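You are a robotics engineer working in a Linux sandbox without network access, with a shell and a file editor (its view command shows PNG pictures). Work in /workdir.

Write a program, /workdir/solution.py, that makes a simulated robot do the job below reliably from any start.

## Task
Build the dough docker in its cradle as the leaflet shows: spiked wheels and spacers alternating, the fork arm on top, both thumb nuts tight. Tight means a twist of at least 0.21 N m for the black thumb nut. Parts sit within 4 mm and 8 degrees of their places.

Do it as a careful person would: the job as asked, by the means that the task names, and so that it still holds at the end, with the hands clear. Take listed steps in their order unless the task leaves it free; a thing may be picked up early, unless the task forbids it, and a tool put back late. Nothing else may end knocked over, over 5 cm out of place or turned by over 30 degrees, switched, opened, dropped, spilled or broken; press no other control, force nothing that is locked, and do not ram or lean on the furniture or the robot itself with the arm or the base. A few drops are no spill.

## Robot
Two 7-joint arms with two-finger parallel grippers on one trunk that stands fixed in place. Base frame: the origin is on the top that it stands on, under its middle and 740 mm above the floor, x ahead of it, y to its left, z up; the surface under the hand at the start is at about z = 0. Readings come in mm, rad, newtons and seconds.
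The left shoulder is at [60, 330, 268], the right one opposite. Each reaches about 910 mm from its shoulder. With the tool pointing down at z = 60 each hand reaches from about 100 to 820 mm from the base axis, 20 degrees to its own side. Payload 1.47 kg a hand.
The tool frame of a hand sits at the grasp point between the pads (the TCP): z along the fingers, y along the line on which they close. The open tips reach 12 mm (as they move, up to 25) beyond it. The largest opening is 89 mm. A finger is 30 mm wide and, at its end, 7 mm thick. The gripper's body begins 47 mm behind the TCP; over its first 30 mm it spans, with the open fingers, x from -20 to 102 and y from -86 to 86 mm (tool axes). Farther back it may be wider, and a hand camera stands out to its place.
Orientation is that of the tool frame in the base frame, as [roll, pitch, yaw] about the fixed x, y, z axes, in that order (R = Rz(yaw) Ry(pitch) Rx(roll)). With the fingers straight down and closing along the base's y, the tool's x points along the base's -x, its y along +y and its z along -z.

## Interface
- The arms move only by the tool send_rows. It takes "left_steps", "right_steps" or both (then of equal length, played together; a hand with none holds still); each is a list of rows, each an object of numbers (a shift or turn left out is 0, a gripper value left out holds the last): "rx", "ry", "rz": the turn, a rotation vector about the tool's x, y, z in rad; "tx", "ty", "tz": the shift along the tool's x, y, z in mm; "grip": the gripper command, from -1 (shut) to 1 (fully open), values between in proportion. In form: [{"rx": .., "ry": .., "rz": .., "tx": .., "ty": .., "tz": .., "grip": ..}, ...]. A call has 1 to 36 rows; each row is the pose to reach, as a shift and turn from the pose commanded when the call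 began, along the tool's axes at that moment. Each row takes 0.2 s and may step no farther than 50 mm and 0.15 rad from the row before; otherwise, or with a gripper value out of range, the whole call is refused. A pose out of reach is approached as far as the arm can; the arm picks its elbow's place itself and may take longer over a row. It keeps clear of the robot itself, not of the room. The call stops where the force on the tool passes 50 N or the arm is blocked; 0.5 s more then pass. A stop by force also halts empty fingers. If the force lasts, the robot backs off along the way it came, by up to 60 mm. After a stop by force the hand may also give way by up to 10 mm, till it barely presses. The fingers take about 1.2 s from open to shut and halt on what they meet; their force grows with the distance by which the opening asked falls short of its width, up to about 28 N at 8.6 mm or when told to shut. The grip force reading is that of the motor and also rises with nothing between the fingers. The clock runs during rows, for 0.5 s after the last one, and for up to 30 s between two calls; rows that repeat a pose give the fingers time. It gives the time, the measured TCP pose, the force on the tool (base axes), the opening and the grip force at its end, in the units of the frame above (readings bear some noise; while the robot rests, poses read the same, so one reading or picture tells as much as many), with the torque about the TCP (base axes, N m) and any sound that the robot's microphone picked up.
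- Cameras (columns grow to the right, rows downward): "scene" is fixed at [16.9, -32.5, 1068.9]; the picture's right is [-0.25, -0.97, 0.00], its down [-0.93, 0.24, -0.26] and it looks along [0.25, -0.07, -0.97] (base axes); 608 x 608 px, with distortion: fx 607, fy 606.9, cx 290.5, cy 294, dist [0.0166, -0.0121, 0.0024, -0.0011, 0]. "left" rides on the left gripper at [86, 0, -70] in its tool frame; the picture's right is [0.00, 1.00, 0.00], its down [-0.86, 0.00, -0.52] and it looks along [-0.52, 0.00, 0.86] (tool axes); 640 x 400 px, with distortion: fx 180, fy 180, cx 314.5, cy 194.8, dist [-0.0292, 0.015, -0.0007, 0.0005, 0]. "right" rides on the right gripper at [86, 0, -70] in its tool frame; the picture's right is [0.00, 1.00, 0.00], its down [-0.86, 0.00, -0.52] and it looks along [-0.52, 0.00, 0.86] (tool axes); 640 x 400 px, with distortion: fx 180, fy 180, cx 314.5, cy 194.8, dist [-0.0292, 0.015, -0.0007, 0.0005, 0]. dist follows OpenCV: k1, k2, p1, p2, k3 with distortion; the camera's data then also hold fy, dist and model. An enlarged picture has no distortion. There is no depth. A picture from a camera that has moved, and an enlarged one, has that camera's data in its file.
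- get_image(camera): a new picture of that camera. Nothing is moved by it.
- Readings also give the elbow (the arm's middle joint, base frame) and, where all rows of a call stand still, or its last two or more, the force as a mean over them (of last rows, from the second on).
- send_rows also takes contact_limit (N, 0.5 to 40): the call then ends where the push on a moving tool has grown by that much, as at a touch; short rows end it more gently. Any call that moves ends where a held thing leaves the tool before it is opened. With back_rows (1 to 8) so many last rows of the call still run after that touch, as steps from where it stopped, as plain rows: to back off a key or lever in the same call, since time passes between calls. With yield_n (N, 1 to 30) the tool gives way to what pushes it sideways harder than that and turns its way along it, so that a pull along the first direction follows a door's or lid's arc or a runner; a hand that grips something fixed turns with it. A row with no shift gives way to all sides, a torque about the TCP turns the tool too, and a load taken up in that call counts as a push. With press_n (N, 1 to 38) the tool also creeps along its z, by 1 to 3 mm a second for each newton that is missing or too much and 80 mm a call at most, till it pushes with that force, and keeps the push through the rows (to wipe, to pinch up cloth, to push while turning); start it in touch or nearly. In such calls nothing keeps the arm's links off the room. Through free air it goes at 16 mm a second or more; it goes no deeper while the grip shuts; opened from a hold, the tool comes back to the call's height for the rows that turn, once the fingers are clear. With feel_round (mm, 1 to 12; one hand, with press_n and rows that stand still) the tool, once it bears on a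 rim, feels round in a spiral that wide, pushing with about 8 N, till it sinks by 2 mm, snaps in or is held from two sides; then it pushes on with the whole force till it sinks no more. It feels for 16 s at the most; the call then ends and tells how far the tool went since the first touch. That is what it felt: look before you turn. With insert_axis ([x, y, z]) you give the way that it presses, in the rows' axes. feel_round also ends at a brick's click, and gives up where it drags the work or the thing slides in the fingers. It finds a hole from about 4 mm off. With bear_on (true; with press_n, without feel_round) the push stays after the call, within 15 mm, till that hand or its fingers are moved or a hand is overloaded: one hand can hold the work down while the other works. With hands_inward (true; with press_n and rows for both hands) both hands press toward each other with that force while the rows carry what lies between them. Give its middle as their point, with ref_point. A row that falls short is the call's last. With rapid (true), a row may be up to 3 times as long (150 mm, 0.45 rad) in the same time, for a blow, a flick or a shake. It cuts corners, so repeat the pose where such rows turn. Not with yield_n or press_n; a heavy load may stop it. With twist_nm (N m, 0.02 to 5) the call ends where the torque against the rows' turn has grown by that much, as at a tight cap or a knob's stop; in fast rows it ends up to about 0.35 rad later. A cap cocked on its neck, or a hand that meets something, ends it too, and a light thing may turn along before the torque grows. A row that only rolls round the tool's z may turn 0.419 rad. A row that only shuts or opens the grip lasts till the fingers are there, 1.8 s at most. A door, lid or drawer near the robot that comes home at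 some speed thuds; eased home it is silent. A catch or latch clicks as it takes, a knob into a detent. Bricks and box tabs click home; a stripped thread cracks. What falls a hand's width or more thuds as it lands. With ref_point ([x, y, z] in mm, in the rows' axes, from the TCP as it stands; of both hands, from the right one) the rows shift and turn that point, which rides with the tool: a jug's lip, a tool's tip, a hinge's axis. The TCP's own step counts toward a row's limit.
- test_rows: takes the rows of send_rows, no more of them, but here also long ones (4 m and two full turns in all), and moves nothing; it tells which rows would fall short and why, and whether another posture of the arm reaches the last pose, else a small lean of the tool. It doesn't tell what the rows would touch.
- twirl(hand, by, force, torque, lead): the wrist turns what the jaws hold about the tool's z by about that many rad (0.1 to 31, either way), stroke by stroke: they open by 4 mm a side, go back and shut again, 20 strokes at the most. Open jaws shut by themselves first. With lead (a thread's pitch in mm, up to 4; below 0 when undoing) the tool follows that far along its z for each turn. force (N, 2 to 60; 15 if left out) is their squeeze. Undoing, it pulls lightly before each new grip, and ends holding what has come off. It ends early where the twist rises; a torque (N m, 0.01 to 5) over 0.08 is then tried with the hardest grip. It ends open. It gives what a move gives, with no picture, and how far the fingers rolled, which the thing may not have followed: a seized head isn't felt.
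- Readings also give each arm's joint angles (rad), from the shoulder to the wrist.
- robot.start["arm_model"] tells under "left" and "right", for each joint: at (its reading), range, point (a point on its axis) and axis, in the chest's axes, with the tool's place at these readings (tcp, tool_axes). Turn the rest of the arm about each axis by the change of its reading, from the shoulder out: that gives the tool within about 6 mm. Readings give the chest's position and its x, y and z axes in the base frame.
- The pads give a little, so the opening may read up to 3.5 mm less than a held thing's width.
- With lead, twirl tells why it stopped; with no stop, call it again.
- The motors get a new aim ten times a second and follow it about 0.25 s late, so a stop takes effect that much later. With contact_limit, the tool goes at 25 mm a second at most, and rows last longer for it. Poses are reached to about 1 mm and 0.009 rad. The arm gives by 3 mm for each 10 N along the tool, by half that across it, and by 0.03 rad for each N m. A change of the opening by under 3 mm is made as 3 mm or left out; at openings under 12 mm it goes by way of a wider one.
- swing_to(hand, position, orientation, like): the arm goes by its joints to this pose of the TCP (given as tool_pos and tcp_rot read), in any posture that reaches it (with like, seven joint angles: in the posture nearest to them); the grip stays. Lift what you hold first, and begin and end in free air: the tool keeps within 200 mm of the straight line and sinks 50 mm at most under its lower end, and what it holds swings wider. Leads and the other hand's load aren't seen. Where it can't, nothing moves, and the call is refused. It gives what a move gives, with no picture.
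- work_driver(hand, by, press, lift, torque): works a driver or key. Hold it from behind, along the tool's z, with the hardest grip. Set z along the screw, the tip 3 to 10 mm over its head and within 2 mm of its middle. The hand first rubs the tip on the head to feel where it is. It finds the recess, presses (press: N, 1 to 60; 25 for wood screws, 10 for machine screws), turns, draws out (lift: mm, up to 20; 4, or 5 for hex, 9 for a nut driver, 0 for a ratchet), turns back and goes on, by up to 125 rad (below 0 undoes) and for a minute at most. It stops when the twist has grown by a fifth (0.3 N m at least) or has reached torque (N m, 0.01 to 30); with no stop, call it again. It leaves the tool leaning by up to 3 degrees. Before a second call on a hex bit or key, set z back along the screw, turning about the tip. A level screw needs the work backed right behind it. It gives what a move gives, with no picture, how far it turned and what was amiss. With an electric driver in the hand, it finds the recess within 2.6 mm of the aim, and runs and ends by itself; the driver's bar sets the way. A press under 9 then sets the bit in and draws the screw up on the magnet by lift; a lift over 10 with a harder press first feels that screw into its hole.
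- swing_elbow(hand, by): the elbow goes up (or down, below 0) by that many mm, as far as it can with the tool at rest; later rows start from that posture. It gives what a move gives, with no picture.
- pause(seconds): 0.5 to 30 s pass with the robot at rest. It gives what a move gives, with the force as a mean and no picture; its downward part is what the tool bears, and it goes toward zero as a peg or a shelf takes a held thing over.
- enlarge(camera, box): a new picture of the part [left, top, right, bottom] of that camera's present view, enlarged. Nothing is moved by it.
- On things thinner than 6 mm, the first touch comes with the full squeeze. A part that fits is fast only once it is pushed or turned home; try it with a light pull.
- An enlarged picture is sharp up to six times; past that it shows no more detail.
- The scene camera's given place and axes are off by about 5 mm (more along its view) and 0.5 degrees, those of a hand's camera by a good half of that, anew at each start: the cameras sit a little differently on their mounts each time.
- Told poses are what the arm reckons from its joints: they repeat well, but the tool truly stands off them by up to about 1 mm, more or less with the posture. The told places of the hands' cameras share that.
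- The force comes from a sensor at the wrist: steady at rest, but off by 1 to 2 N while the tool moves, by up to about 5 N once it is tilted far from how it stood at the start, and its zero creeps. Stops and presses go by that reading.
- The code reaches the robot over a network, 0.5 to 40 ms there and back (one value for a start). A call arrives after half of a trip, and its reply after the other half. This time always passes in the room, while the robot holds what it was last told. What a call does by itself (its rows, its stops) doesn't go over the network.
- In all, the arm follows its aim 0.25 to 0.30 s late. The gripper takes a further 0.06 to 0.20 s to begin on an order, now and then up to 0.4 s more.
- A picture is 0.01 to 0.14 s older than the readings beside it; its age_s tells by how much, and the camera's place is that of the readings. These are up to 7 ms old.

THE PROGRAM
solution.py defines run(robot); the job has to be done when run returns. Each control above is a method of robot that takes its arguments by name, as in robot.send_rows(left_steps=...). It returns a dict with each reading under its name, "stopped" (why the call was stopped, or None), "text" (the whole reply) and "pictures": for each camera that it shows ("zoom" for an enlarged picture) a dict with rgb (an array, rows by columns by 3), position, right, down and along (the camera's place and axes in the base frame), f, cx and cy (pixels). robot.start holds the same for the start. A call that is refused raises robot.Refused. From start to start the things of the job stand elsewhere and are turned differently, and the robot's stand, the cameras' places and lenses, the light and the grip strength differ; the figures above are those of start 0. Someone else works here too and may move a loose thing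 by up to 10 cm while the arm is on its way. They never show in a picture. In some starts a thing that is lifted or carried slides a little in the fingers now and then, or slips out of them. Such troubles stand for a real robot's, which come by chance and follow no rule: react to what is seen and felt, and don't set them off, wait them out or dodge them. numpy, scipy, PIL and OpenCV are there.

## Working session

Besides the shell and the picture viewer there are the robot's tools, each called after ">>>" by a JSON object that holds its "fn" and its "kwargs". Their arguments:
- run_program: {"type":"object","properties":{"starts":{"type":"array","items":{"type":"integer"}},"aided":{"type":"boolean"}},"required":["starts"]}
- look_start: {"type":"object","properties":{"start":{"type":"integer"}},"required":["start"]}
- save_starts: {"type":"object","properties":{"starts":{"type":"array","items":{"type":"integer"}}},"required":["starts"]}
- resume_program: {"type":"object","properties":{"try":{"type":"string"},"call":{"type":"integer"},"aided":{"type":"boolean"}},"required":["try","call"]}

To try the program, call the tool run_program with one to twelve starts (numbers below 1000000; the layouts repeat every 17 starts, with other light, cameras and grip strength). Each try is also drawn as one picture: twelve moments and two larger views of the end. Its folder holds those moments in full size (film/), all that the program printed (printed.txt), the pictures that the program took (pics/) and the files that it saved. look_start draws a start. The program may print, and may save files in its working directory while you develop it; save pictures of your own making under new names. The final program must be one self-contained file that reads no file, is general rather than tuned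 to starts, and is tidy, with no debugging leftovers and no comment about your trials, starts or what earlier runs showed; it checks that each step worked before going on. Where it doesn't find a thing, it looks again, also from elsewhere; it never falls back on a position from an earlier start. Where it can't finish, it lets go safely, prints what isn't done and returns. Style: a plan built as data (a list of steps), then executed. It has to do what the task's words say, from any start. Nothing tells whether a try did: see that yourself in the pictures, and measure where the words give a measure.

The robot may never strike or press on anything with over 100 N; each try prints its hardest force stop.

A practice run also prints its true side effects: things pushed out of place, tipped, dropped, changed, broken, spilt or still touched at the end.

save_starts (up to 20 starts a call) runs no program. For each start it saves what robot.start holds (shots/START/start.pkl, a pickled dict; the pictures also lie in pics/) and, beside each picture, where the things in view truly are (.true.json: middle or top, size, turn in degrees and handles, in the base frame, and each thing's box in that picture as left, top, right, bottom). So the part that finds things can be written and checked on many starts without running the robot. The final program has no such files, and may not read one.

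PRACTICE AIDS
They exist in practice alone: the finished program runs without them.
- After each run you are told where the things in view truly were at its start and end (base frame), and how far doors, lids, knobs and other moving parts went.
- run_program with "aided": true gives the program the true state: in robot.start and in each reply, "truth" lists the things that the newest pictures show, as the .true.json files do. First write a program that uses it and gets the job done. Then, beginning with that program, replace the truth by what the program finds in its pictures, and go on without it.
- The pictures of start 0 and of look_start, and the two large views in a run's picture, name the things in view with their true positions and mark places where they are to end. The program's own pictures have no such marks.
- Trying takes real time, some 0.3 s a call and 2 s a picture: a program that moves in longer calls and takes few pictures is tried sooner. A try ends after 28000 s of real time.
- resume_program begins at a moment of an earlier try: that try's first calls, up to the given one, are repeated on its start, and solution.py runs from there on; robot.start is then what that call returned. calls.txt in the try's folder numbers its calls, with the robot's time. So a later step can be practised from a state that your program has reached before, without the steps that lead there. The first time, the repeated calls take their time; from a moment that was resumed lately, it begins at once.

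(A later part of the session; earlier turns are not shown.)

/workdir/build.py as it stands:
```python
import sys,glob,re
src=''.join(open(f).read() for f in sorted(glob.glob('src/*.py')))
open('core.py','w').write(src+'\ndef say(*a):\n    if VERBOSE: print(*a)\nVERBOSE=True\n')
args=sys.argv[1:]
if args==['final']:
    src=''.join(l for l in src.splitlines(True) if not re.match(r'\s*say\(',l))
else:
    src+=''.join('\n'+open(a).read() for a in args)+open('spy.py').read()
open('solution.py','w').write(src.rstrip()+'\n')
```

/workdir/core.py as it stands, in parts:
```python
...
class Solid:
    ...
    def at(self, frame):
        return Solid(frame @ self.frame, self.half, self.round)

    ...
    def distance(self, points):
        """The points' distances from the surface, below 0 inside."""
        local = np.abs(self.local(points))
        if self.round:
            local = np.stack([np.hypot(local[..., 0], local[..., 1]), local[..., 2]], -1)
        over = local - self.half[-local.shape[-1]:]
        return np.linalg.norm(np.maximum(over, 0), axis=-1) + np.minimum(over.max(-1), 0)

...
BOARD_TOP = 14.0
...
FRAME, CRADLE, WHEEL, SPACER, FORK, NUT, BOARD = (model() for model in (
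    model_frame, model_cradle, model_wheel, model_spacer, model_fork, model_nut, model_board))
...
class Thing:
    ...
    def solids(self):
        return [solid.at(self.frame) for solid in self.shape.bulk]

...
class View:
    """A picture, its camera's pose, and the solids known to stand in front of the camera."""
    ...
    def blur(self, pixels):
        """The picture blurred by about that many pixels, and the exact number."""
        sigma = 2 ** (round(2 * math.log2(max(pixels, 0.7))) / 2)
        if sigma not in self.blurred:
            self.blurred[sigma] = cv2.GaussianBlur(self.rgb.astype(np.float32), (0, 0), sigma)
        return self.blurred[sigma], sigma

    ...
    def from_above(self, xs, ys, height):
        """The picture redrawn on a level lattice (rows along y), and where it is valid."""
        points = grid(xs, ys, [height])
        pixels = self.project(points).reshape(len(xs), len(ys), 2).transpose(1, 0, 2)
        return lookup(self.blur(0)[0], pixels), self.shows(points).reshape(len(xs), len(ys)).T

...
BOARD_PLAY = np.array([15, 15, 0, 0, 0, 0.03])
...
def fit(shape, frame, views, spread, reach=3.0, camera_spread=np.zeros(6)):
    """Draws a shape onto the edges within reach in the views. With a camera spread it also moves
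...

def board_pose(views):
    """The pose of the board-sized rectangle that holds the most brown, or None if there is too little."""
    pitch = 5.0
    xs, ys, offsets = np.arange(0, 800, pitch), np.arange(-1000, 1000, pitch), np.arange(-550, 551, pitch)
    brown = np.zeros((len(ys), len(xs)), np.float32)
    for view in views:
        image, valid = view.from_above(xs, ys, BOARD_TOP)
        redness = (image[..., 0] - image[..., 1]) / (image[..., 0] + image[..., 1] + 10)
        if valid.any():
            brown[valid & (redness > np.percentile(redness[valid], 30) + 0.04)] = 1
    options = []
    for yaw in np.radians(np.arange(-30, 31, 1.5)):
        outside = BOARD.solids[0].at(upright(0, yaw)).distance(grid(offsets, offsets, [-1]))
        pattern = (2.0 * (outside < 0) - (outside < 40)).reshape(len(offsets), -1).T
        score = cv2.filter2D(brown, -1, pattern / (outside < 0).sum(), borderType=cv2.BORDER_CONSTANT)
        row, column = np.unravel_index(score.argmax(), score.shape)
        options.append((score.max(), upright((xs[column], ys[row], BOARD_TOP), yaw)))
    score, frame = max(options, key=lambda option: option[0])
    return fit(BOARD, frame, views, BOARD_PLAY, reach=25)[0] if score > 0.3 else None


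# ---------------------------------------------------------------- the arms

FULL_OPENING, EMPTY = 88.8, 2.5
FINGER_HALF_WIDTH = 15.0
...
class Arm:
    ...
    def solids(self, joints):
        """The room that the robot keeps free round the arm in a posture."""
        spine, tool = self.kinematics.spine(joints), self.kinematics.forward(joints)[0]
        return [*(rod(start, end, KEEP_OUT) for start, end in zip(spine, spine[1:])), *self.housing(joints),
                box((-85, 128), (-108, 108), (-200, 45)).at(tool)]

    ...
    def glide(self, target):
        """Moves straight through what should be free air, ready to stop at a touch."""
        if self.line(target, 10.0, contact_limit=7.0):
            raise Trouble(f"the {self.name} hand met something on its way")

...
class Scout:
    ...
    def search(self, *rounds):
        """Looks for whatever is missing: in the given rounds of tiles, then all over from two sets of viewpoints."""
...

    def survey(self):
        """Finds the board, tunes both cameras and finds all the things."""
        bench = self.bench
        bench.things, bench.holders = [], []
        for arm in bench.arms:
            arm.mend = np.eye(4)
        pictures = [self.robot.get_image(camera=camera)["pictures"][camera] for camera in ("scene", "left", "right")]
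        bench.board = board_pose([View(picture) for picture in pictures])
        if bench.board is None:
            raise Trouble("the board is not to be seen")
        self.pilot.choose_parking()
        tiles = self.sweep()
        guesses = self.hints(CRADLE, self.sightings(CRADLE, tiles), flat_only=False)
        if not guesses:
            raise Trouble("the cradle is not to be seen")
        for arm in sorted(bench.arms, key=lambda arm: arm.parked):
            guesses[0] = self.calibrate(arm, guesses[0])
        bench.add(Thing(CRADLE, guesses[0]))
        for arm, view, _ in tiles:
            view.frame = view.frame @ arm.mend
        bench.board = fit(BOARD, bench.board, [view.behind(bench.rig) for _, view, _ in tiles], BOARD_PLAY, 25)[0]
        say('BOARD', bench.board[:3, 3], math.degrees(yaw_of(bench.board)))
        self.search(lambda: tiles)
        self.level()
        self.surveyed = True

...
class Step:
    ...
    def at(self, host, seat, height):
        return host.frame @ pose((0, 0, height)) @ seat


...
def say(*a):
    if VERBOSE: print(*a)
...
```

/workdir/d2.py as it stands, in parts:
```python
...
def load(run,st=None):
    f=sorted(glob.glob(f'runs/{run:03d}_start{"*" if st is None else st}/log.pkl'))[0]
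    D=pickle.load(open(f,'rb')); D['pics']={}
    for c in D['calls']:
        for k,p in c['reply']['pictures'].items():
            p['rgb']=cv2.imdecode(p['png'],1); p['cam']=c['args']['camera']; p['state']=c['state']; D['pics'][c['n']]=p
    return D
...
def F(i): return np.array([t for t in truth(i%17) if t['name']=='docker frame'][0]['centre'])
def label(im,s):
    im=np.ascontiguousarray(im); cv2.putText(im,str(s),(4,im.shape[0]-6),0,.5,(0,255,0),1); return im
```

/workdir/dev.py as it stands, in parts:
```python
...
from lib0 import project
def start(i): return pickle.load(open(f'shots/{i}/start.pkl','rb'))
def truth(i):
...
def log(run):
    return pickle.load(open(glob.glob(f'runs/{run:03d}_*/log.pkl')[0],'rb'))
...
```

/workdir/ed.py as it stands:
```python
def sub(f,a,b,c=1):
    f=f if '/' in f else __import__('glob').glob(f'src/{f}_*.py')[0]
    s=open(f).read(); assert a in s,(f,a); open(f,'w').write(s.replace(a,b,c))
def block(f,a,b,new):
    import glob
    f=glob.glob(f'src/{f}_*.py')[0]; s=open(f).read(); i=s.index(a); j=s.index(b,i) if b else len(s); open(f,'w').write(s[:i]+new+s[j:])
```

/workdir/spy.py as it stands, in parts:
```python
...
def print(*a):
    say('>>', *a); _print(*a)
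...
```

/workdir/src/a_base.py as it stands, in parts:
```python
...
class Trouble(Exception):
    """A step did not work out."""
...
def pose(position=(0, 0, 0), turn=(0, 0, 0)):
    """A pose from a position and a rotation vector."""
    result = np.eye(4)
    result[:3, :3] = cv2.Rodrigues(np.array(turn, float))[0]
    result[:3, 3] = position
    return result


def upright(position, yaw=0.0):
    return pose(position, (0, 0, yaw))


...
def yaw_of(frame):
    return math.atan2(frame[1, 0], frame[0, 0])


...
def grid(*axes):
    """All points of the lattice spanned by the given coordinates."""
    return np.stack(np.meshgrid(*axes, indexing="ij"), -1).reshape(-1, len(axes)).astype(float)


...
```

```bash
cd /workdir; cat > t30.py <<'EOF'
from d2 import *
import os,sys,inspect
src=inspect.getsource(core.board_pose).replace("return fit(BOARD, frame, views, BOARD_PLAY, reach=25)[0] if score > 0.3 else None","return score,frame,fit(BOARD, frame, views, BOARD_PLAY, reach=25)[0],brown")
exec(src,core.__dict__)
ims=[]
def go(i,pics):
    s,f0,f,brown=core.board_pose([View(pics[c]) for c in ('scene','left','right')])
    T=F(i)*(1,1,0)+(-115,293,14)
    print(i,i%17,'%.2f'%s,(f0[:3,3]-T)[:2],'%.1f'%math.degrees(yaw_of(f0)),(f[:3,3]-T)[:2].round(),'%.1f'%math.degrees(yaw_of(f)),flush=True)
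    ims.append(label(cv2.cvtColor((brown*255).astype(np.uint8),cv2.COLOR_GRAY2BGR),'%d %.2f'%(i,s)))
for i in sorted(map(int,os.listdir('shots'))): go(i,start(i)['pictures'])
for f in sorted(glob.glob('runs/0[23][62]_start*/log.pkl')):
    i=int(re.search(r'start(\d+)',f)[1])
    if not os.path.exists(f'shots/{i}'): go(i,pickle.load(open(f,'rb'))['start']['pictures'])
ims+= [ims[0]*0]*(-len(ims)%14)
cv2.imwrite('v/a.png',np.vstack([np.hstack(ims[k:k+14]) for k in range(0,len(ims),14)]))
EOF
python3 t30.py | paste - - | column -t -s$'\t'
```

```text
bash: column: command not found
```

View /workdir/v/a.png

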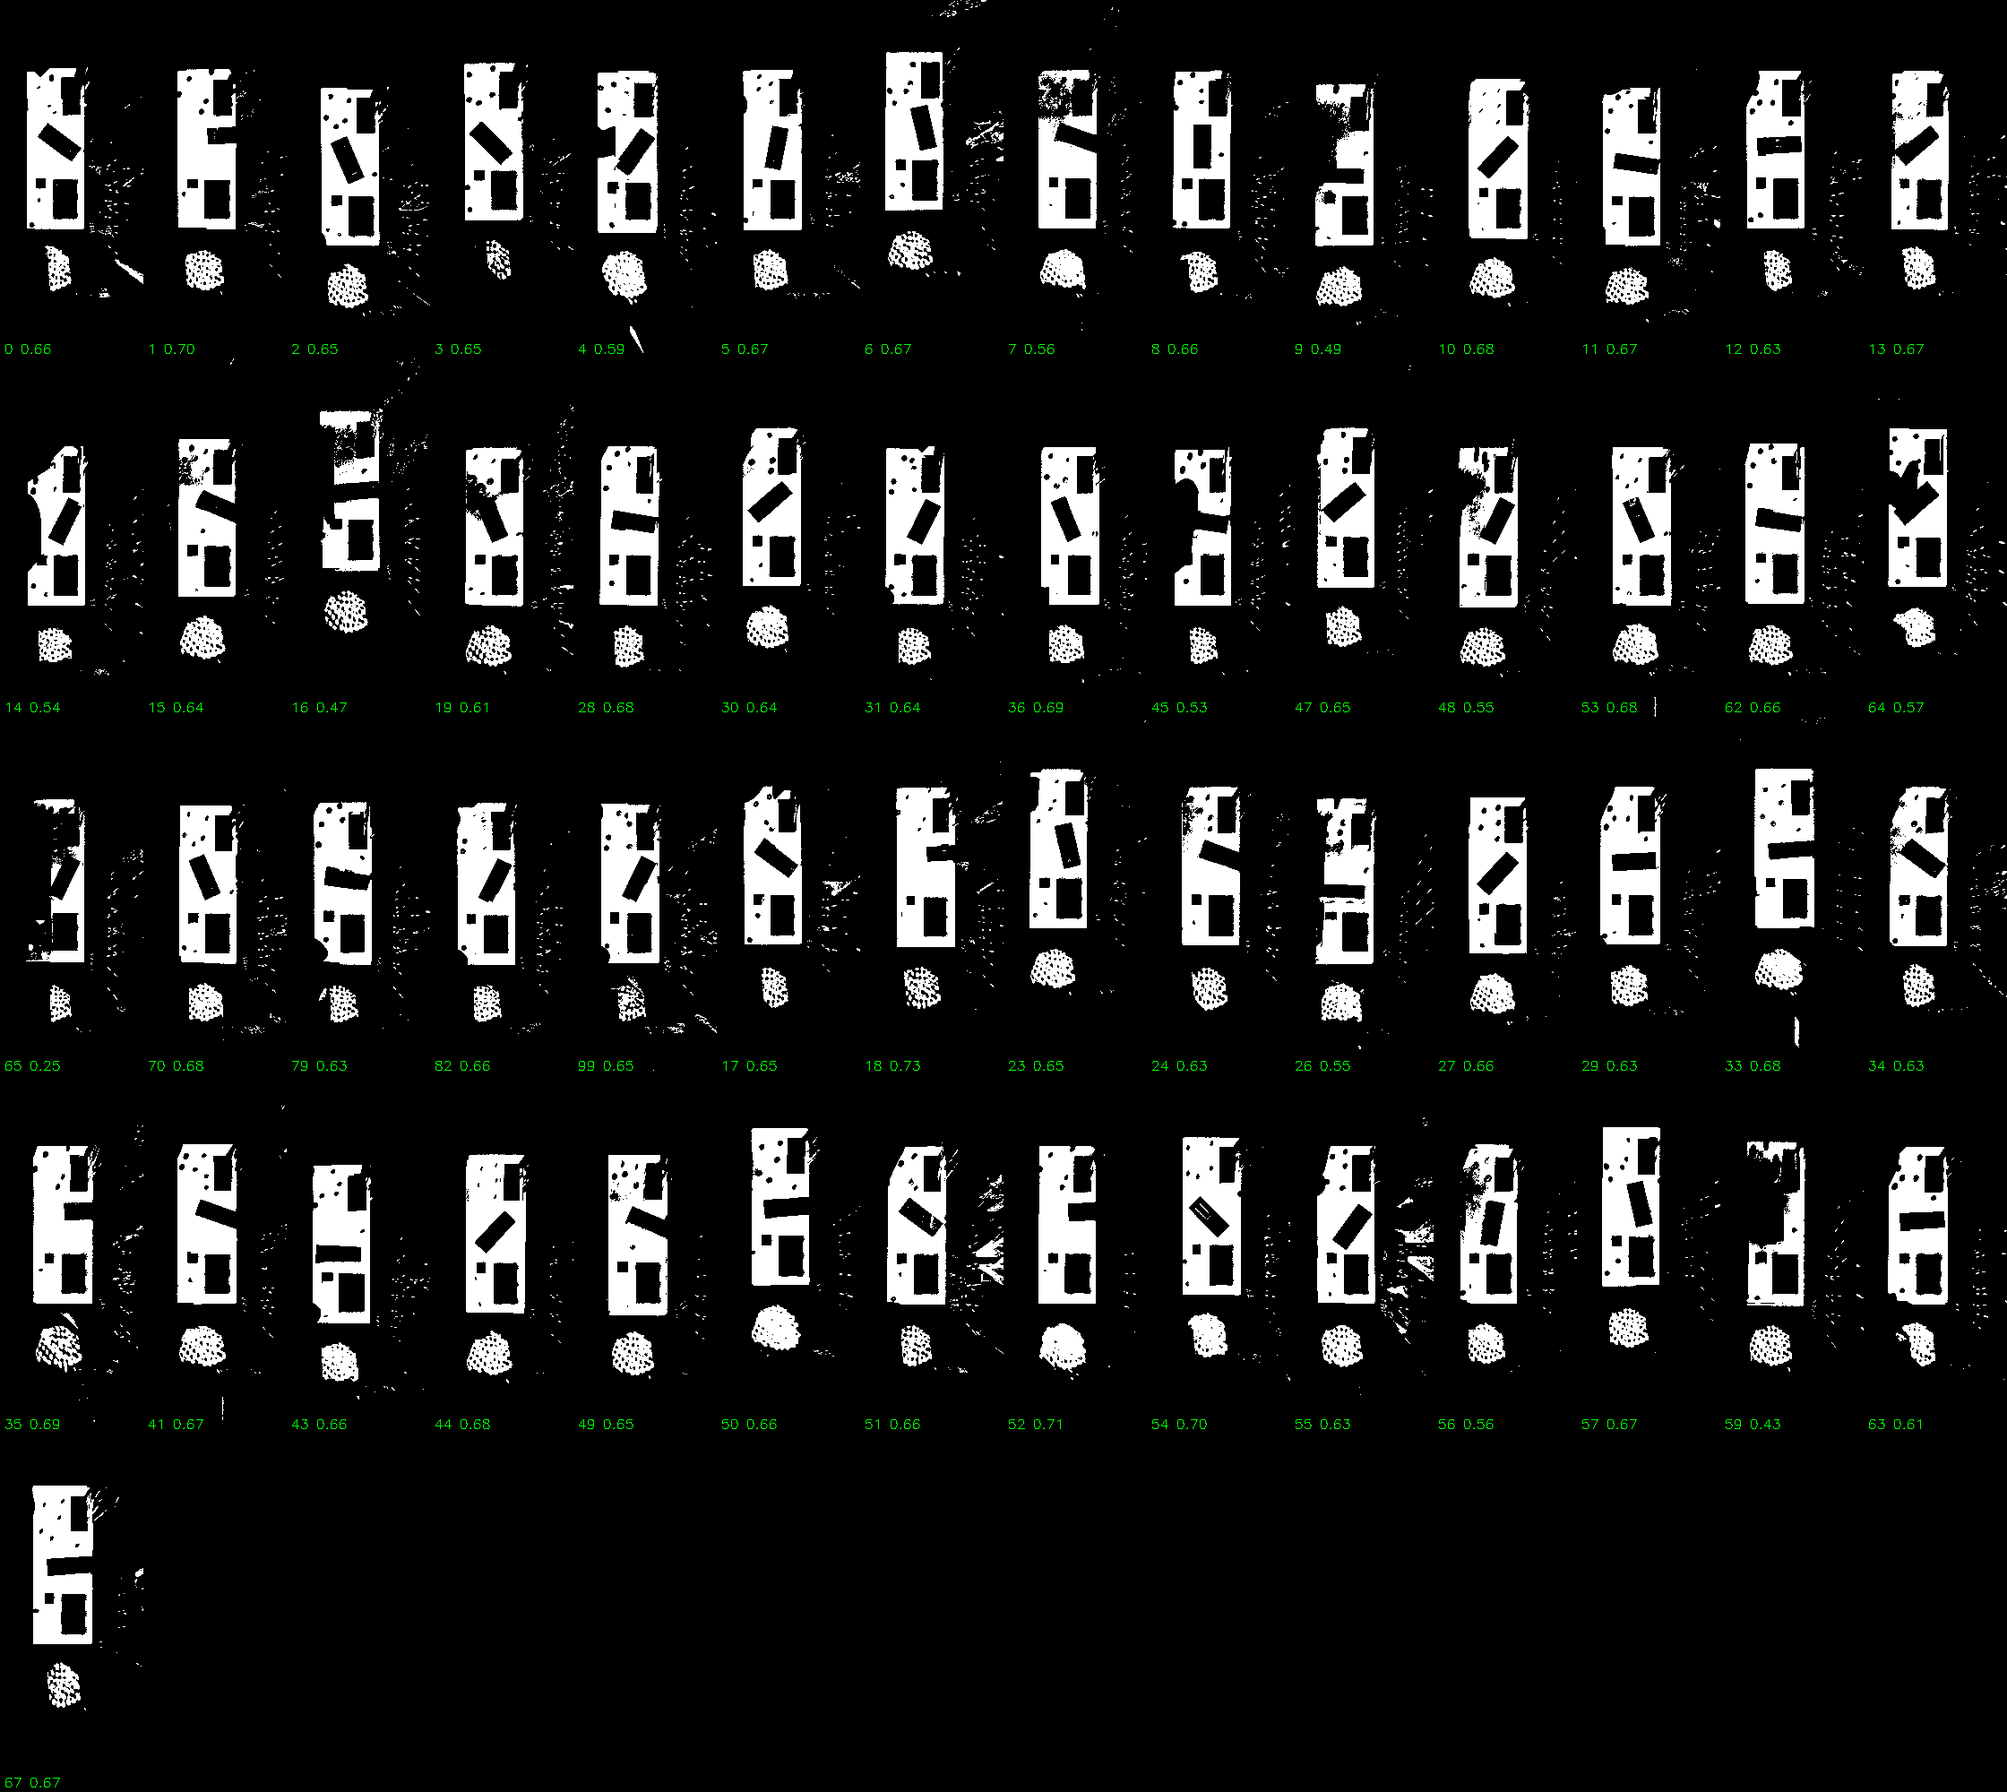

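```bash
cd /workdir && cat > t30.py <<'EOF'
from d2 import *
import os,sys,inspect
def bp(views,th):
    pitch = 5.0
    xs, ys, offsets = np.arange(0, 800, pitch), np.arange(-1000, 1000, pitch), np.arange(-550, 551, pitch)
    brown = np.zeros((len(ys), len(xs)), np.float32)
    lv=[]
    for view in views:
        image, valid = view.from_above(xs, ys, BOARD_TOP)
        redness = cv2.blur((image[..., 0] - image[..., 1]) / (image[..., 0] + image[..., 1] + 10),(3,3))
        if valid.any():
            grey, red = np.percentile(redness[valid], (30, 93)); lv.append(red-grey)
            brown[valid & (redness > grey + (th or np.clip((red-grey)/2,0.012,0.04)))] = 1
    options = []
    for yaw in np.radians(np.arange(-30, 31, 1.5)):
        outside = BOARD.solids[0].at(upright(0, yaw)).distance(grid(offsets, offsets, [-1]))
        pattern = (2.0 * (outside < 0) - (outside < 40)).reshape(len(offsets), -1).T
        score = cv2.filter2D(brown, -1, pattern / (outside < 0).sum(), borderType=cv2.BORDER_CONSTANT)
        row, column = np.unravel_index(score.argmax(), score.shape)
        options.append((score.max(), upright((xs[column], ys[row], BOARD_TOP), yaw)))
    score, frame = max(options, key=lambda option: option[0])
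    return score,fit(BOARD, frame, views, BOARD_PLAY, reach=25)[0],np.array(lv)
def go(i,pics):
    T=F(i)*(1,1,0)+(-115,293,14); o=[]
    for th in (0.025,0):
        s,f,lv=bp([View(pics[c]) for c in ('scene','left','right')],th)
        o.append('%.2f %2.0f %.1f'%(s,np.linalg.norm((f[:3,3]-T)[:2]),abs(math.degrees(yaw_of(f)))))
    print(i,' | '.join(o),(lv*100).round().astype(int),end=' ;; ',flush=True)
for i in sorted(map(int,os.listdir('shots'))): go(i,start(i)['pictures'])
for f in sorted(glob.glob('runs/0[23][62]_start*/log.pkl')):
    i=int(re.search(r'start(\d+)',f)[1])
    if not os.path.exists(f'shots/{i}'): go(i,pickle.load(open(f,'rb'))['start']['pictures'])
EOF
python3 t30.py
```

```text
0 0.67  4 0.5 | 0.66  4 0.5 [9 5 8] ;; 1 0.70  2 0.0 | 0.69  2 0.0 [8 8 8] ;; 2 0.67  2 1.8 | 0.66  2 1.8 [9 7 9] ;; 3 0.66  5 1.7 | 0.66  4 1.7 [7 4 7] ;; 4 0.60  5 1.1 | 0.59  5 1.1 [9 6 7] ;; 5 0.67  1 0.3 | 0.67  1 0.3 [9 7 7] ;; 6 0.68  5 0.0 | 0.66  5 0.0 [9 8 8] ;; 7 0.67  4 0.6 | 0.60  4 0.6 [5 7 7] ;; 8 0.67  5 0.4 | 0.66  5 0.4 [8 8 7] ;; 9 0.61  3 0.2 | 0.60  3 0.2 [5 6 6] ;; 10 0.68  7 0.4 | 0.68  7 0.4 [8 7 7] ;; 11 0.68  5 0.1 | 0.67  5 0.1 [9 7 7] ;; 12 0.65  1 0.1 | 0.63  1 0.1 [8 8 7] ;; 13 0.71  6 1.2 | 0.68  6 1.2 [7 6 7] ;; 14 0.56  7 0.0 | 0.54  7 0.0 [7 6 6] ;; 15 0.68  4 0.1 | 0.66  4 0.1 [6 7 7] ;; 16 0.56  6 0.9 | 0.51  6 0.9 [4 6 7] ;; 19 0.68  8 0.2 | 0.63  8 0.2 [7 6 8] ;; 28 0.69  2 0.7 | 0.68  2 0.7 [8 6 6] ;; 30 0.66  3 1.2 | 0.64  3 1.2 [7 7 7] ;; 31 0.67  4 0.4 | 0.65  4 0.4 [7 7 6] ;; 36 0.70 14 0.1 | 0.68 14 0.1 [8 6 7] ;; 45 0.55  4 1.3 | 0.54  4 1.3 [7 6 6] ;; 47 0.66  4 0.2 | 0.65  4 0.2 [6 7 7] ;; 48 0.60  8 0.2 | 0.60  8 0.2 [4 7 6] ;; 53 0.68  1 0.2 | 0.68  1 0.2 [9 8 8] ;; 62 0.66  3 0.0 | 0.65  3 0.0 [8 7 7] ;; 64 0.58  5 0.1 | 0.57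  5 0.1 [8 7 6] ;; 65 0.33  9 0.9 | 0.43  3 0.4 [3 3 4] ;; 70 0.69  3 1.8 | 0.68  3 0.4 [9 7 8] ;; 79 0.65  4 0.7 | 0.65  4 0.7 [7 5 5] ;; 82 0.68  4 0.0 | 0.66  4 0.0 [8 5 7] ;; 99 0.66  3 0.1 | 0.66  3 0.1 [9 6 7] ;; 17 0.67  2 1.1 | 0.65  3 1.1 [8 6 7] ;; 18 0.73  6 1.6 | 0.73  6 1.6 [9 7 9] ;; 23 0.67  2 0.2 | 0.64  2 0.2 [9 8 7] ;; 24 0.66  3 0.9 | 0.63  3 0.9 [8 7 8] ;; 26 0.63  7 0.5 | 0.63  7 0.5 [5 6 7] ;; 27 0.68  2 0.4 | 0.66  2 0.4 [9 8 8] ;; 29 0.64  4 0.4 | 0.63  4 0.4 [8 8 7] ;; 33 0.69  2 1.1 | 0.68  2 1.1 [8 7 8] ;; 34 0.66  2 1.0 | 0.65  2 1.0 [7 5 7] ;; 35 0.69  8 1.2 | 0.70  6 0.1 [10  9  9] ;; 41 0.67  2 0.3 | 0.67  2 0.4 [9 7 8] ;; 43 0.68  3 0.0 | 0.66  3 0.0 [8 6 7] ;; 44 0.69  4 0.2 | 0.67  4 0.3 [8 7 7] ;; 49 0.67  0 0.3 | 0.66  0 0.3 [5 7 7] ;; 50 0.67  3 1.3 | 0.66  3 1.3 [8 7 8] ;; 51 0.67  5 0.9 | 0.65  5 0.9 [9 7 8] ;; 52 0.72  5 0.3 | 0.71  5 0.3 [8 7 7] ;; 54 0.71  4 0.5 | 0.69  4 0.5 [9 8 8] ;; 55 0.64  2 0.3 | 0.63  2 0.3 [9 7 6] ;; 56 0.66  1 0.2 | 0.62  1 0.2 [6 5 7] ;; 57 0.68  6 0.1 | 0.67  6 0.1 [7 7 7] ;; 59 0.50 356 0.0 | 0.49 347 0.0 [3 6 5] ;; 63 0.62  4 0.2 | 0.61  4 0.2 [8 6 7] ;; 67 0.67  4 0.1 | 0.67  3 0.2 [9 7 8] ;; 
```

```bash
cd /workdir && grep -E "^(CALIB|hints cradle|BOARD|LEVEL|>>)" runs/032_start59/trace.txt | cut -c1-200; grep -h "^CALIB" runs/032_*/trace.txt runs/026_*/trace.txt | awk '{gsub(/[\[\],]/,""); m=($3>$4)?$3:$4; n=($3>$4)?$4:$3; printf "%s/%s ", m,n}'; grep -n -m1 -B14 "CALIBRATE left" runs/032_start59/trace.txt | sed -e 's/ F \[.*//' | cut -c1-150
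```

```text
hints cradle False [(np.float64(0.55), [304.0, -147.0, 20.0]), (np.float64(0.51), [304.0, -147.0, 20.0]), (np.float64(0.33), [304.0, -147.0, 19.0]), (np.float64(0.09), [270.0, -148.0, 21.0]), (np.floa
CALIBRATE right [0.92, 0.86] [ 304.26 -149.94   23.  ] tilt 0.07 [-1.58  0.91 -2.8 ] [ 0.07 -0.11 -0.2 ]
CALIBRATE left [0.0, 0.0] [ 304.26 -149.94   23.  ] tilt 0.00 [0. 0. 0.] [0. 0. 0.]
>> Trouble with the frame in the cradle: the left camera's views of the cradle do not agree.
hints cradle False [(np.float64(0.54), [307.0, -148.0, 20.0]), (np.float64(0.41), [302.0, -149.0, 21.0]), (np.float64(0.27), [302.0, -149.0, 18.0]), (np.float64(0.27), [301.0, -150.0, 20.0]), (np.floa
CALIBRATE left [0.9, 0.8] [ 304.34 -150.72   23.  ] tilt 0.10 [-0.43 -0.16 -2.9 ] [-0.04 -0.16  0.1 ]
CALIBRATE right [0.91, 0.84] [ 304.08 -149.96   23.  ] tilt 0.14 [-1.49  1.24 -3.  ] [ 0.12 -0.1  -0.25]
BOARD [ 303.92 -171.03   14.  ] 0.052233573255990456
LEVEL 0.38669976806140127 [ 0.   -0.26  0.3  -0.07  0.43  0.58 -0.31  0.72  0.39 -0.06  1.04  0.39  0.77  0.75  0.9   0.51 -0.06  0.17]
>> The dough docker is built.
0.87/0.8 0.88/0.85 0.86/0.82 0.86/0.82 0.9/0.82 0.91/0.86 0.91/0.7 0.86/0.8 0.9/0.82 0.91/0.84 0.91/0.63 0.89/0.82 0.92/0.86 0.0/0.0 0.9/0.8 0.91/0.84 0.92/0.85 0.91/0.84 0.93/0.87 0.91/0.84 0.91/0.81 0.91/0.84 0.89/0.84 0.88/0.81 0.87/0.79 0.89/0.84 0.89/0.83 0.86/0.82 0.91/0.85 0.88/0.84 0.9/0.84 0.89/0.82 0.91/0.81 0.9/0.84 0.91/0.66 0.9/0.49 0.92/0.86 0.92/0.84 0.9/0.84 0.9/0.84 17-hints cradle False [(np.float64(0.55), [304.0, -147.0, 20.0]), (np.float64(0.51), [304.0, -147.0, 20.0]), (np.float64(0.33), [304.0, -147.0, 19.0])
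18-#17 82s swing r  [349.6, -230.4, 254.3]
19-#18 enlarge right 
20-#19 84s swing r  [414.0, -234.5, 329.6]
21-#20 enlarge right 
22-#21 86s swing r  [206.3, -178.8, 254.6]
23-#22 enlarge right 
24-#23 90s swing r  [257.8, -229.8, 329.8]
25-#24 enlarge right 
26-#25 92s swing r  [210.4, -171.1, 254.5]
27-#26 enlarge right 
28-#27 94s swing r  [327.1, -270.4, 329.9]
29-#28 enlarge right 
30-CALIBRATE right [0.92, 0.86] [ 304.26 -149.94   23.  ] tilt 0.07 [-1.58  0.91 -2.8 ] [ 0.07 -0.11 -0.2 ]
31:CALIBRATE left [0.0, 0.0] [ 304.26 -149.94   23.  ] tilt 0.00 [0. 0. 0.] [0. 0. 0.]
```

```bash
cd /workdir && cat > t29.py <<'EOF'
from d2 import *
import os
D=load(32,59)
ims=[]
xs, ys = np.arange(0, 800, 2.5), np.arange(-700, 900, 2.5)
for c in D['calls'][:3]:
    p=next(iter(c['reply']['pictures'].values())); v=View(p); image,valid=v.from_above(xs,ys,14)
    r=(image[..., 0] - image[..., 1]) / (image[..., 0] + image[..., 1] + 10)
    ims+=[cv2.cvtColor((image*valid[...,None]).astype(np.uint8),cv2.COLOR_RGB2BGR),cv2.applyColorMap(np.clip((r-np.percentile(r[valid],30)+.03)*1200*valid,0,255).astype(np.uint8),cv2.COLORMAP_JET)]
cv2.imwrite('v/a.png',np.hstack(ims))
P=np.array([[*start(i)['left_tool_pos'],*start(i)['right_tool_pos'],start(i)['left_joint angles'][6],start(i)['right_joint angles'][6]] for i in map(int,os.listdir('shots'))]); print(P.min(0),P.max(0))
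print(start(0)['arm_model']['left']['range'])
EOF
python3 t29.py
```

```text
[ 317.3    43.4   258.3   179.7  -712.1   266.3    -2.77   -2.67] [483.   480.8  368.4  496.3   25.8  357.6    2.85   1.89]
[[-3.05433, 3.05433], [-2.02458, 2.05949], [-3.05433, 3.05433], [-0.05236, 3.15905], [-3.05433, 3.05433], [-1.65806, 3.10669], [-3.05433, 3.05433]]
```

View /workdir/v/a.png

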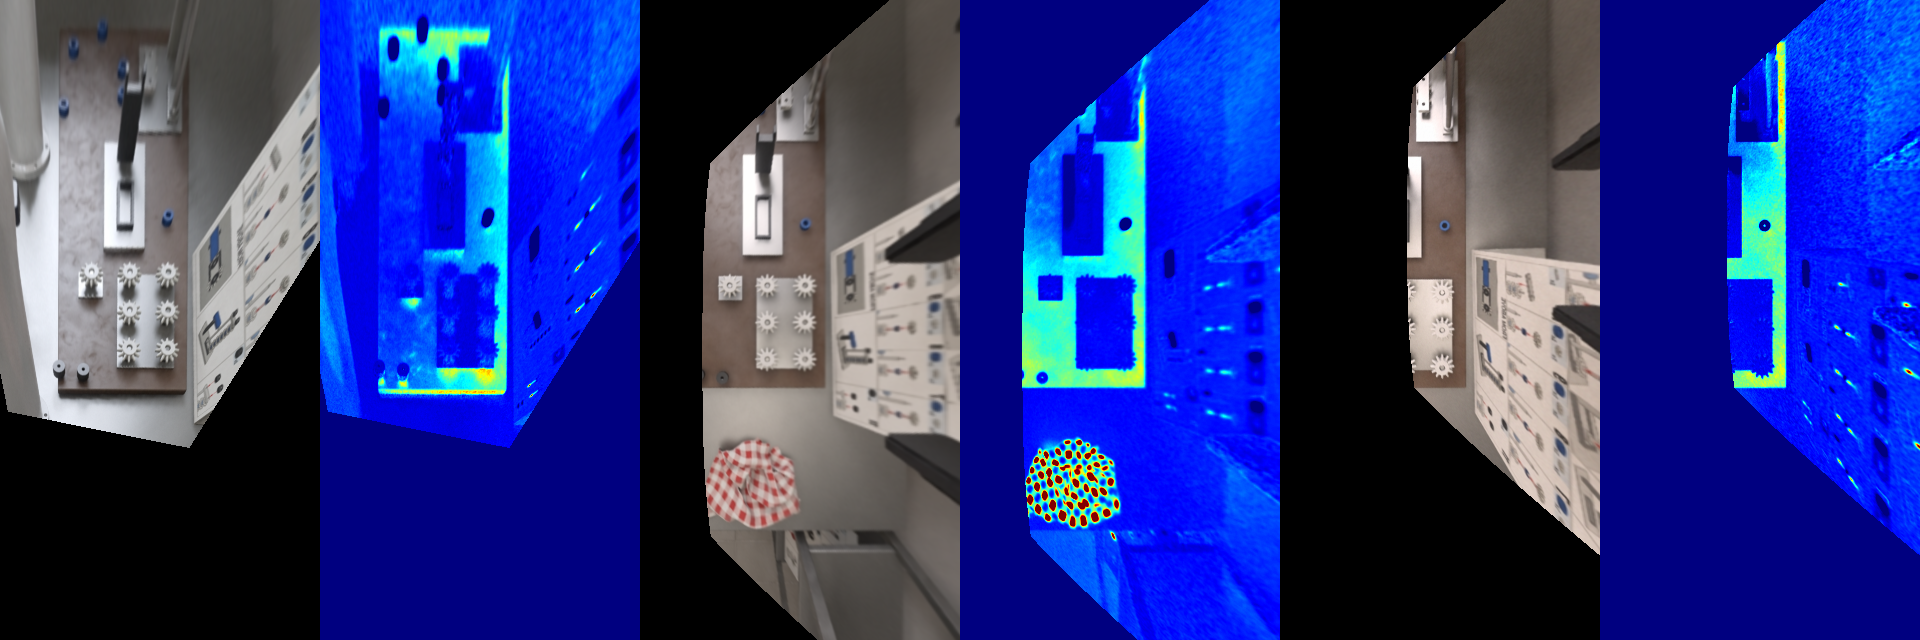

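```bash
cd /workdir && cat > e_tmp.py <<'EOF'
from ed import *
block('e','def board_pose',None,'''def board_pose(views):
    """The board-sized rectangle that holds the most brown: its share of brown and its pose."""
    pitch = 5.0
    xs, ys, offsets = np.arange(0, 800, pitch), np.arange(-1000, 1000, pitch), np.arange(-550, 551, pitch)
    brown = np.zeros((len(ys), len(xs)), np.float32)
    for view in views:
        image, valid = view.from_above(xs, ys, BOARD_TOP)
        if valid.any():
            redness = (image[..., 0] - image[..., 1]) / (image[..., 0] + image[..., 1] + 10)
            redness -= np.percentile(redness[valid], 30)
            least = np.clip(np.percentile(redness[valid], 93) / 2, 0.012, 0.03)
            brown[valid & (cv2.blur(redness, (3, 3)) > least) & (ndimage.maximum_filter(redness, 9) < 0.17)] = 1
    options = []
    for yaw in np.radians(np.arange(-30, 31, 1.5)):
        outside = BOARD.solids[0].at(upright(0, yaw)).distance(grid(offsets, offsets, [-1]))
        pattern = (2.0 * (outside < 0) - (outside < 40)).reshape(len(offsets), -1).T
        share = cv2.filter2D(brown, -1, pattern / (outside < 0).sum(), borderType=cv2.BORDER_CONSTANT)
        row, column = np.unravel_index(share.argmax(), share.shape)
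        options.append((share.max(), upright((xs[column], ys[row], BOARD_TOP), yaw)))
    share, frame = max(options, key=lambda option: option[0])
    return share, fit(BOARD, frame, views, BOARD_PLAY, reach=25)[0]


''')
sub('h','''        pictures = [self.robot.get_image(camera=camera)["pictures"][camera] for camera in ("scene", "left", "right")]
        bench.board = board_pose([View(picture) for picture in pictures])
        if bench.board is None:
            raise Trouble("the board is not to be seen")
''','''        bench.board = self.find_board()
''')
sub('h','''    def survey(self):''','''    def find_board(self):
        """The board's pose. While too little of it shows, the hands turn their cameras another way."""
        views = []
        for turn, enough in ((0.0, 0.58), (1.2, 0.5), (1.2, 0.3)):
            for arm in self.bench.arms if turn else ():
                with contextlib.suppress(NoWay):
                    arm.glide(arm.aim @ upright(0, -math.copysign(turn, arm.roll)))
            views += [View(self.robot.get_image(camera=camera)["pictures"][camera])
                      for camera in ("scene", "left", "right")]
            share, board = board_pose(views)
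            say('BROWN', share, board[:3, 3])
            if share > enough:
                return board
        raise Trouble("the board is not to be seen")

    def survey(self):''')
EOF
python3 e_tmp.py; python3 build.py; cat > t30.py <<'EOF'
from d2 import *
import os,sys,inspect
def go(i,pics):
    T=F(i)*(1,1,0)+(-115,293,14); s,f=board_pose([View(pics[c]) for c in ('scene','left','right')])
    print(i,'%.2f %.0f %.1f'%(s,np.linalg.norm((f[:3,3]-T)[:2]),abs(math.degrees(yaw_of(f)))),end=' ; ',flush=True)
for i in sorted(map(int,os.listdir('shots'))): go(i,start(i)['pictures'])
for f in sorted(glob.glob('runs/0[23][62]_start*/log.pkl')):
    i=int(re.search(r'start(\d+)',f)[1])
    if not os.path.exists(f'shots/{i}'): go(i,pickle.load(open(f,'rb'))['start']['pictures'])
EOF
python3 t30.py
```

```text
0 0.67 4 0.5 ; 1 0.70 2 0.0 ; 2 0.66 2 1.8 ; 3 0.66 4 1.7 ; 4 0.60 5 1.1 ; 5 0.67 1 0.3 ; 6 0.68 5 0.0 ; 7 0.65 4 0.6 ; 8 0.66 5 0.4 ; 9 0.60 3 0.2 ; 10 0.68 7 0.4 ; 11 0.67 5 0.1 ; 12 0.64 1 0.1 ; 13 0.70 6 1.2 ; 14 0.55 7 0.0 ; 15 0.67 4 0.1 ; 16 0.54 6 0.9 ; 19 0.66 8 0.2 ; 28 0.68 2 0.7 ; 30 0.65 3 1.2 ; 31 0.66 4 0.4 ; 36 0.70 14 0.1 ; 45 0.55 4 1.3 ; 47 0.66 4 0.2 ; 48 0.60 8 0.2 ; 53 0.68 1 0.2 ; 62 0.66 3 0.0 ; 64 0.57 5 0.1 ; 65 0.43 3 0.4 ; 70 0.68 3 0.4 ; 79 0.65 4 0.7 ; 82 0.67 4 0.0 ; 99 0.67 3 0.1 ; 17 0.66 2 1.1 ; 18 0.73 6 1.6 ; 23 0.66 2 0.2 ; 24 0.66 3 0.9 ; 26 0.63 7 0.5 ; 27 0.67 2 0.4 ; 29 0.64 4 0.4 ; 33 0.69 2 1.1 ; 34 0.65 2 1.0 ; 35 0.70 6 0.0 ; 41 0.67 2 0.3 ; 43 0.67 3 0.0 ; 44 0.68 4 0.3 ; 49 0.67 0 0.3 ; 50 0.66 3 1.3 ; 51 0.67 5 0.9 ; 52 0.72 5 0.3 ; 54 0.70 4 0.5 ; 55 0.64 2 0.3 ; 56 0.64 1 0.2 ; 57 0.67 6 0.1 ; 59 0.47 2 0.1 ; 63 0.62 4 0.2 ; 67 0.67 4 0.2 ; 
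```

```bash
cd /workdir && grep -E "^(EXAMINE thumb|hints thumb|PICK [a-z]* thumb|LAY|DRAG|>>|held|height|follow thumb|CHECK thumb)" runs/032_start67/trace.txt | awk '/thumb/{p=1} p' | sed -n '1,8p;/PICK [a-z]* thumb/,$p' | sed 's/np.float64//g' | cut -c1-170 | head -80
```

```text
hints thumb nut True [((0.36), [207.0, -11.0, 22.0]), ((0.35), [208.0, -11.0, 14.0]), ((0.35), [208.0, -12.0, 13.0]), ((0.03), [230.0, -446.0, 21.0])]
EXAMINE thumb nut 0.77 [205.94 -11.15  23.59] yaw -0.0 tilt 1.5
hints thumb nut False [((0.52), [158.0, -118.0, 13.0]), ((0.52), [159.0, -117.0, 11.0]), ((0.16), [499.0, -497.0, 31.0]), ((0.12), [293.0, -55.0, 9.0]), ((0.09), [492.0, 
EXAMINE thumb nut 0.79 [ 158.48 -117.09    8.72] yaw -0.0 tilt 178.4
held 0.88 [-37.31   0.35  81.09] by [-1.02  0.05 -0.38] [ 0.08 -0.3   0.15]
held 0.88 [-37.12   0.19  81.12] by [ 0.19 -0.17  0.03] [ 0.01  0.06 -0.04]
height -0.19 of 0.0 0.0 (-0.4, 0) at [0.04 0.38]
held 0.71 [-0.41  0.89 17.04] by [-0.28  1.1   0.55] [-0.5  -0.19  0.09]
PICK right thumb nut [205.94 -11.15  23.  ] heading -120 tilt 0 [ 0.    0.   20.66] 30.0
follow thumb nut 0.81 [206.43 -11.02  22.98] by [ 0.49  0.14 -0.02] [ 0.16 -0.11  0.  ]
follow thumb nut 0.81 [206.33 -11.01  22.14] by [-0.1   0.01 -0.83] [ 0.17 -0.13 -0.  ]
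held 0.89 [ 0.7   0.68 20.96] by [ 0.45  0.96 -0.09] [ 0.58  0.12 -0.  ]
height 5.27 of 0.0 5.4 (-0.4, 0) at [-0.03  0.02]
CHECK thumb nut tight on the axle 0.84 [ 0.45 -0.23 -0.27] [ 0.38 -0.09  0.  ]
PICK right thumb nut [ 158.48 -117.09    7.87] heading 65 tilt 47 [-10.5    0.    20.16] 30.0
follow thumb nut 0.84 [ 159.3  -118.01    7.82] by [ 0.82 -0.92 -0.05] [ 0.04  0.19 -0.  ]
follow thumb nut 0.87 [ 158.81 -118.31    7.23] by [-0.49 -0.3  -0.58] [ 0.54 -0.28  0.  ]
LAY [255.59  89.4   35.61] tilt 95
EXAMINE thumb nut 0.53 [258.72  90.31  28.89] yaw 147.0 tilt 89.8
hints thumb nut True []
hints thumb nut False [((0.1), [258.0, 89.0, 26.0]), ((0.1), [256.0, 93.0, 17.0])]
EXAMINE thumb nut 0.47 [256.36  86.58  29.53] yaw -29.0 tilt 88.1
hints thumb nut True []
hints thumb nut False [((0.25), [505.0, -592.0, 12.0]), ((0.21), [259.0, 89.0, 26.0]), ((0.21), [259.0, 89.0, 26.0]), ((0.09), [491.0, -211.0, 30.0]), ((0.08), [368.0, 8.
EXAMINE thumb nut 0.35 [ 503.47 -586.85   13.29] yaw -25.8 tilt 95.4
EXAMINE thumb nut 0.53 [259.4   90.57  30.  ] yaw -30.3 tilt 90.5
EXAMINE thumb nut 0.28 [ 500.61 -220.65   14.03] yaw -6.2 tilt 52.9
EXAMINE thumb nut 0.24 [363.52  13.53  29.44] yaw 4.7 tilt 39.4
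EXAMINE thumb nut 0.34 [ 312.81 -207.22   11.6 ] yaw -5.0 tilt 95.2
EXAMINE thumb nut 0.28 [ 442.94 -216.97   40.86] yaw -5.0 tilt 85.8
EXAMINE thumb nut 0.41 [473.03  21.03  13.46] yaw -13.2 tilt 71.9
EXAMINE thumb nut 0.14 [ 349.04 -209.07   14.34] yaw -23.6 tilt 71.0
EXAMINE thumb nut 0.29 [460.85  12.31  26.42] yaw -8.9 tilt 37.0
EXAMINE thumb nut 0.25 [364.75  96.48  26.18] yaw -0.8 tilt 18.7
EXAMINE thumb nut 0.24 [460.8  100.46  26.12] yaw -3.6 tilt 37.1
hints thumb nut True [((0.01), [19.0, 57.0, 27.0])]
hints thumb nut False [((0.37), [259.0, 89.0, 31.0]), ((0.28), [476.0, -649.0, 33.0]), ((0.27), [501.0, -581.0, 28.0]), ((0.26), [502.0, -635.0, 23.0]), ((0.22), [258.0, 
EXAMINE thumb nut 0.54 [257.14  92.17  28.77] yaw -29.8 tilt 90.5
EXAMINE thumb nut 0.51 [ 470.97 -647.16   30.94] yaw -0.0 tilt 92.7
EXAMINE thumb nut 0.39 [ 503.58 -588.26    7.02] yaw -49.2 tilt 92.2
EXAMINE thumb nut 0.37 [ 504.2  -632.79   12.94] yaw 0.2 tilt 68.7
EXAMINE thumb nut 0.33 [ 466.   -665.01   19.09] yaw -0.5 tilt 80.1
EXAMINE thumb nut 0.35 [206.08 154.44  11.5 ] yaw 2.3 tilt 83.4
EXAMINE thumb nut 0.41 [466.93 109.37  16.07] yaw -0.6 tilt 81.3
EXAMINE thumb nut 0.24 [ 374.67 -874.65   14.13] yaw 13.9 tilt 54.2
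EXAMINE thumb nut 0.43 [ 264.56 -875.74    4.55] yaw -0.2 tilt 69.4
EXAMINE thumb nut 0.36 [258.07  89.26  28.79] yaw -30.2 tilt 81.7
EXAMINE thumb nut 0.17 [345.36 378.08  10.51] yaw 6.7 tilt 0.2
EXAMINE thumb nut 0.19 [260.28 323.77  13.25] yaw -3.7 tilt 0.7
EXAMINE thumb nut 0.25 [ 499.59 -857.69   39.52] yaw -1.0 tilt 52.2
EXAMINE thumb nut 0.37 [ 436.29 -645.36   27.19] yaw -0.2 tilt 82.7
EXAMINE thumb nut 0.28 [ 209.46 -707.25    9.45] yaw -0.5 tilt 97.6
EXAMINE thumb nut 0.2 [ 307.38 -875.35   19.15] yaw -0.9 tilt 122.0
EXAMINE thumb nut 0.32 [ 503.65 -695.84   11.34] yaw 0.4 tilt 52.2
EXAMINE thumb nut 0.33 [265.81 350.14  33.61] yaw 58.0 tilt 93.7
EXAMINE thumb nut 0.31 [ 462.52 -206.66   32.96] yaw -4.1 tilt 93.0
EXAMINE thumb nut 0.2 [274.9  -78.56  25.7 ] yaw -3.7 tilt 0.2
EXAMINE thumb nut 0.18 [288.03 325.46  16.09] yaw -23.4 tilt 28.7
EXAMINE thumb nut 0.2 [458.73 -80.41   8.92] yaw 2.0 tilt 0.3
EXAMINE thumb nut 0.44 [ 472.94 -665.21   22.22] yaw -5.5 tilt 83.7
EXAMINE thumb nut 0.35 [471.54 103.81  18.92] yaw 1.6 tilt 78.1
EXAMINE thumb nut 0.75 [550.   218.92   9.19] yaw 0.5 tilt 105.2
>> Trouble with the thumb nut tight on the post: neither hand can get hold of the thumb nut.
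hints thumb nut True []
hints thumb nut False [((0.2), [366.0, 110.0, 15.0]), ((0.18), [326.0, 369.0, 28.0]), ((0.17), [459.0, 118.0, 30.0]), ((0.09), [395.0, 178.0, 13.0]), ((0.03), [415.0, 362
EXAMINE thumb nut 0.31 [358.36 105.72  14.65] yaw 12.2 tilt 48.4
EXAMINE thumb nut 0.21 [315.26 373.48  10.37] yaw -91.1 tilt 97.3
EXAMINE thumb nut 0.41 [470.33 105.5   20.19] yaw 18.9 tilt 89.2
EXAMINE thumb nut 0.31 [407.01 183.64   0.19] yaw 0.0 tilt 105.1
EXAMINE thumb nut 0.31 [409.74 362.79  14.54] yaw -10.1 tilt 69.5
hints thumb nut True []
hints thumb nut False [((0.23), [506.0, -506.0, 34.0]), ((0.22), [506.0, -493.0, 33.0]), ((0.17), [493.0, -638.0, 27.0]), ((0.16), [506.0, -205.0, 13.0]), ((0.1), [256.0,
EXAMINE thumb nut 0.22 [ 503.92 -493.71   14.68] yaw 4.6 tilt 65.7
EXAMINE thumb nut 0.36 [ 504.21 -505.41    4.61] yaw 149.8 tilt 94.1
EXAMINE thumb nut 0.35 [ 481.12 -647.34   29.12] yaw 5.5 tilt 89.5
EXAMINE thumb nut 0.35 [ 506.23 -193.21   12.31] yaw -0.0 tilt 73.0
EXAMINE thumb nut 0.38 [259.18  90.02  29.82] yaw -29.1 tilt 88.4
EXAMINE thumb nut 0.27 [460.29  12.27  26.78] yaw -3.3 tilt 35.8
EXAMINE thumb nut 0.34 [471.38  96.73  23.4 ] yaw -41.8 tilt 85.9
EXAMINE thumb nut 0.34 [368.78 107.06  26.51] yaw 0.6 tilt 71.6
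```

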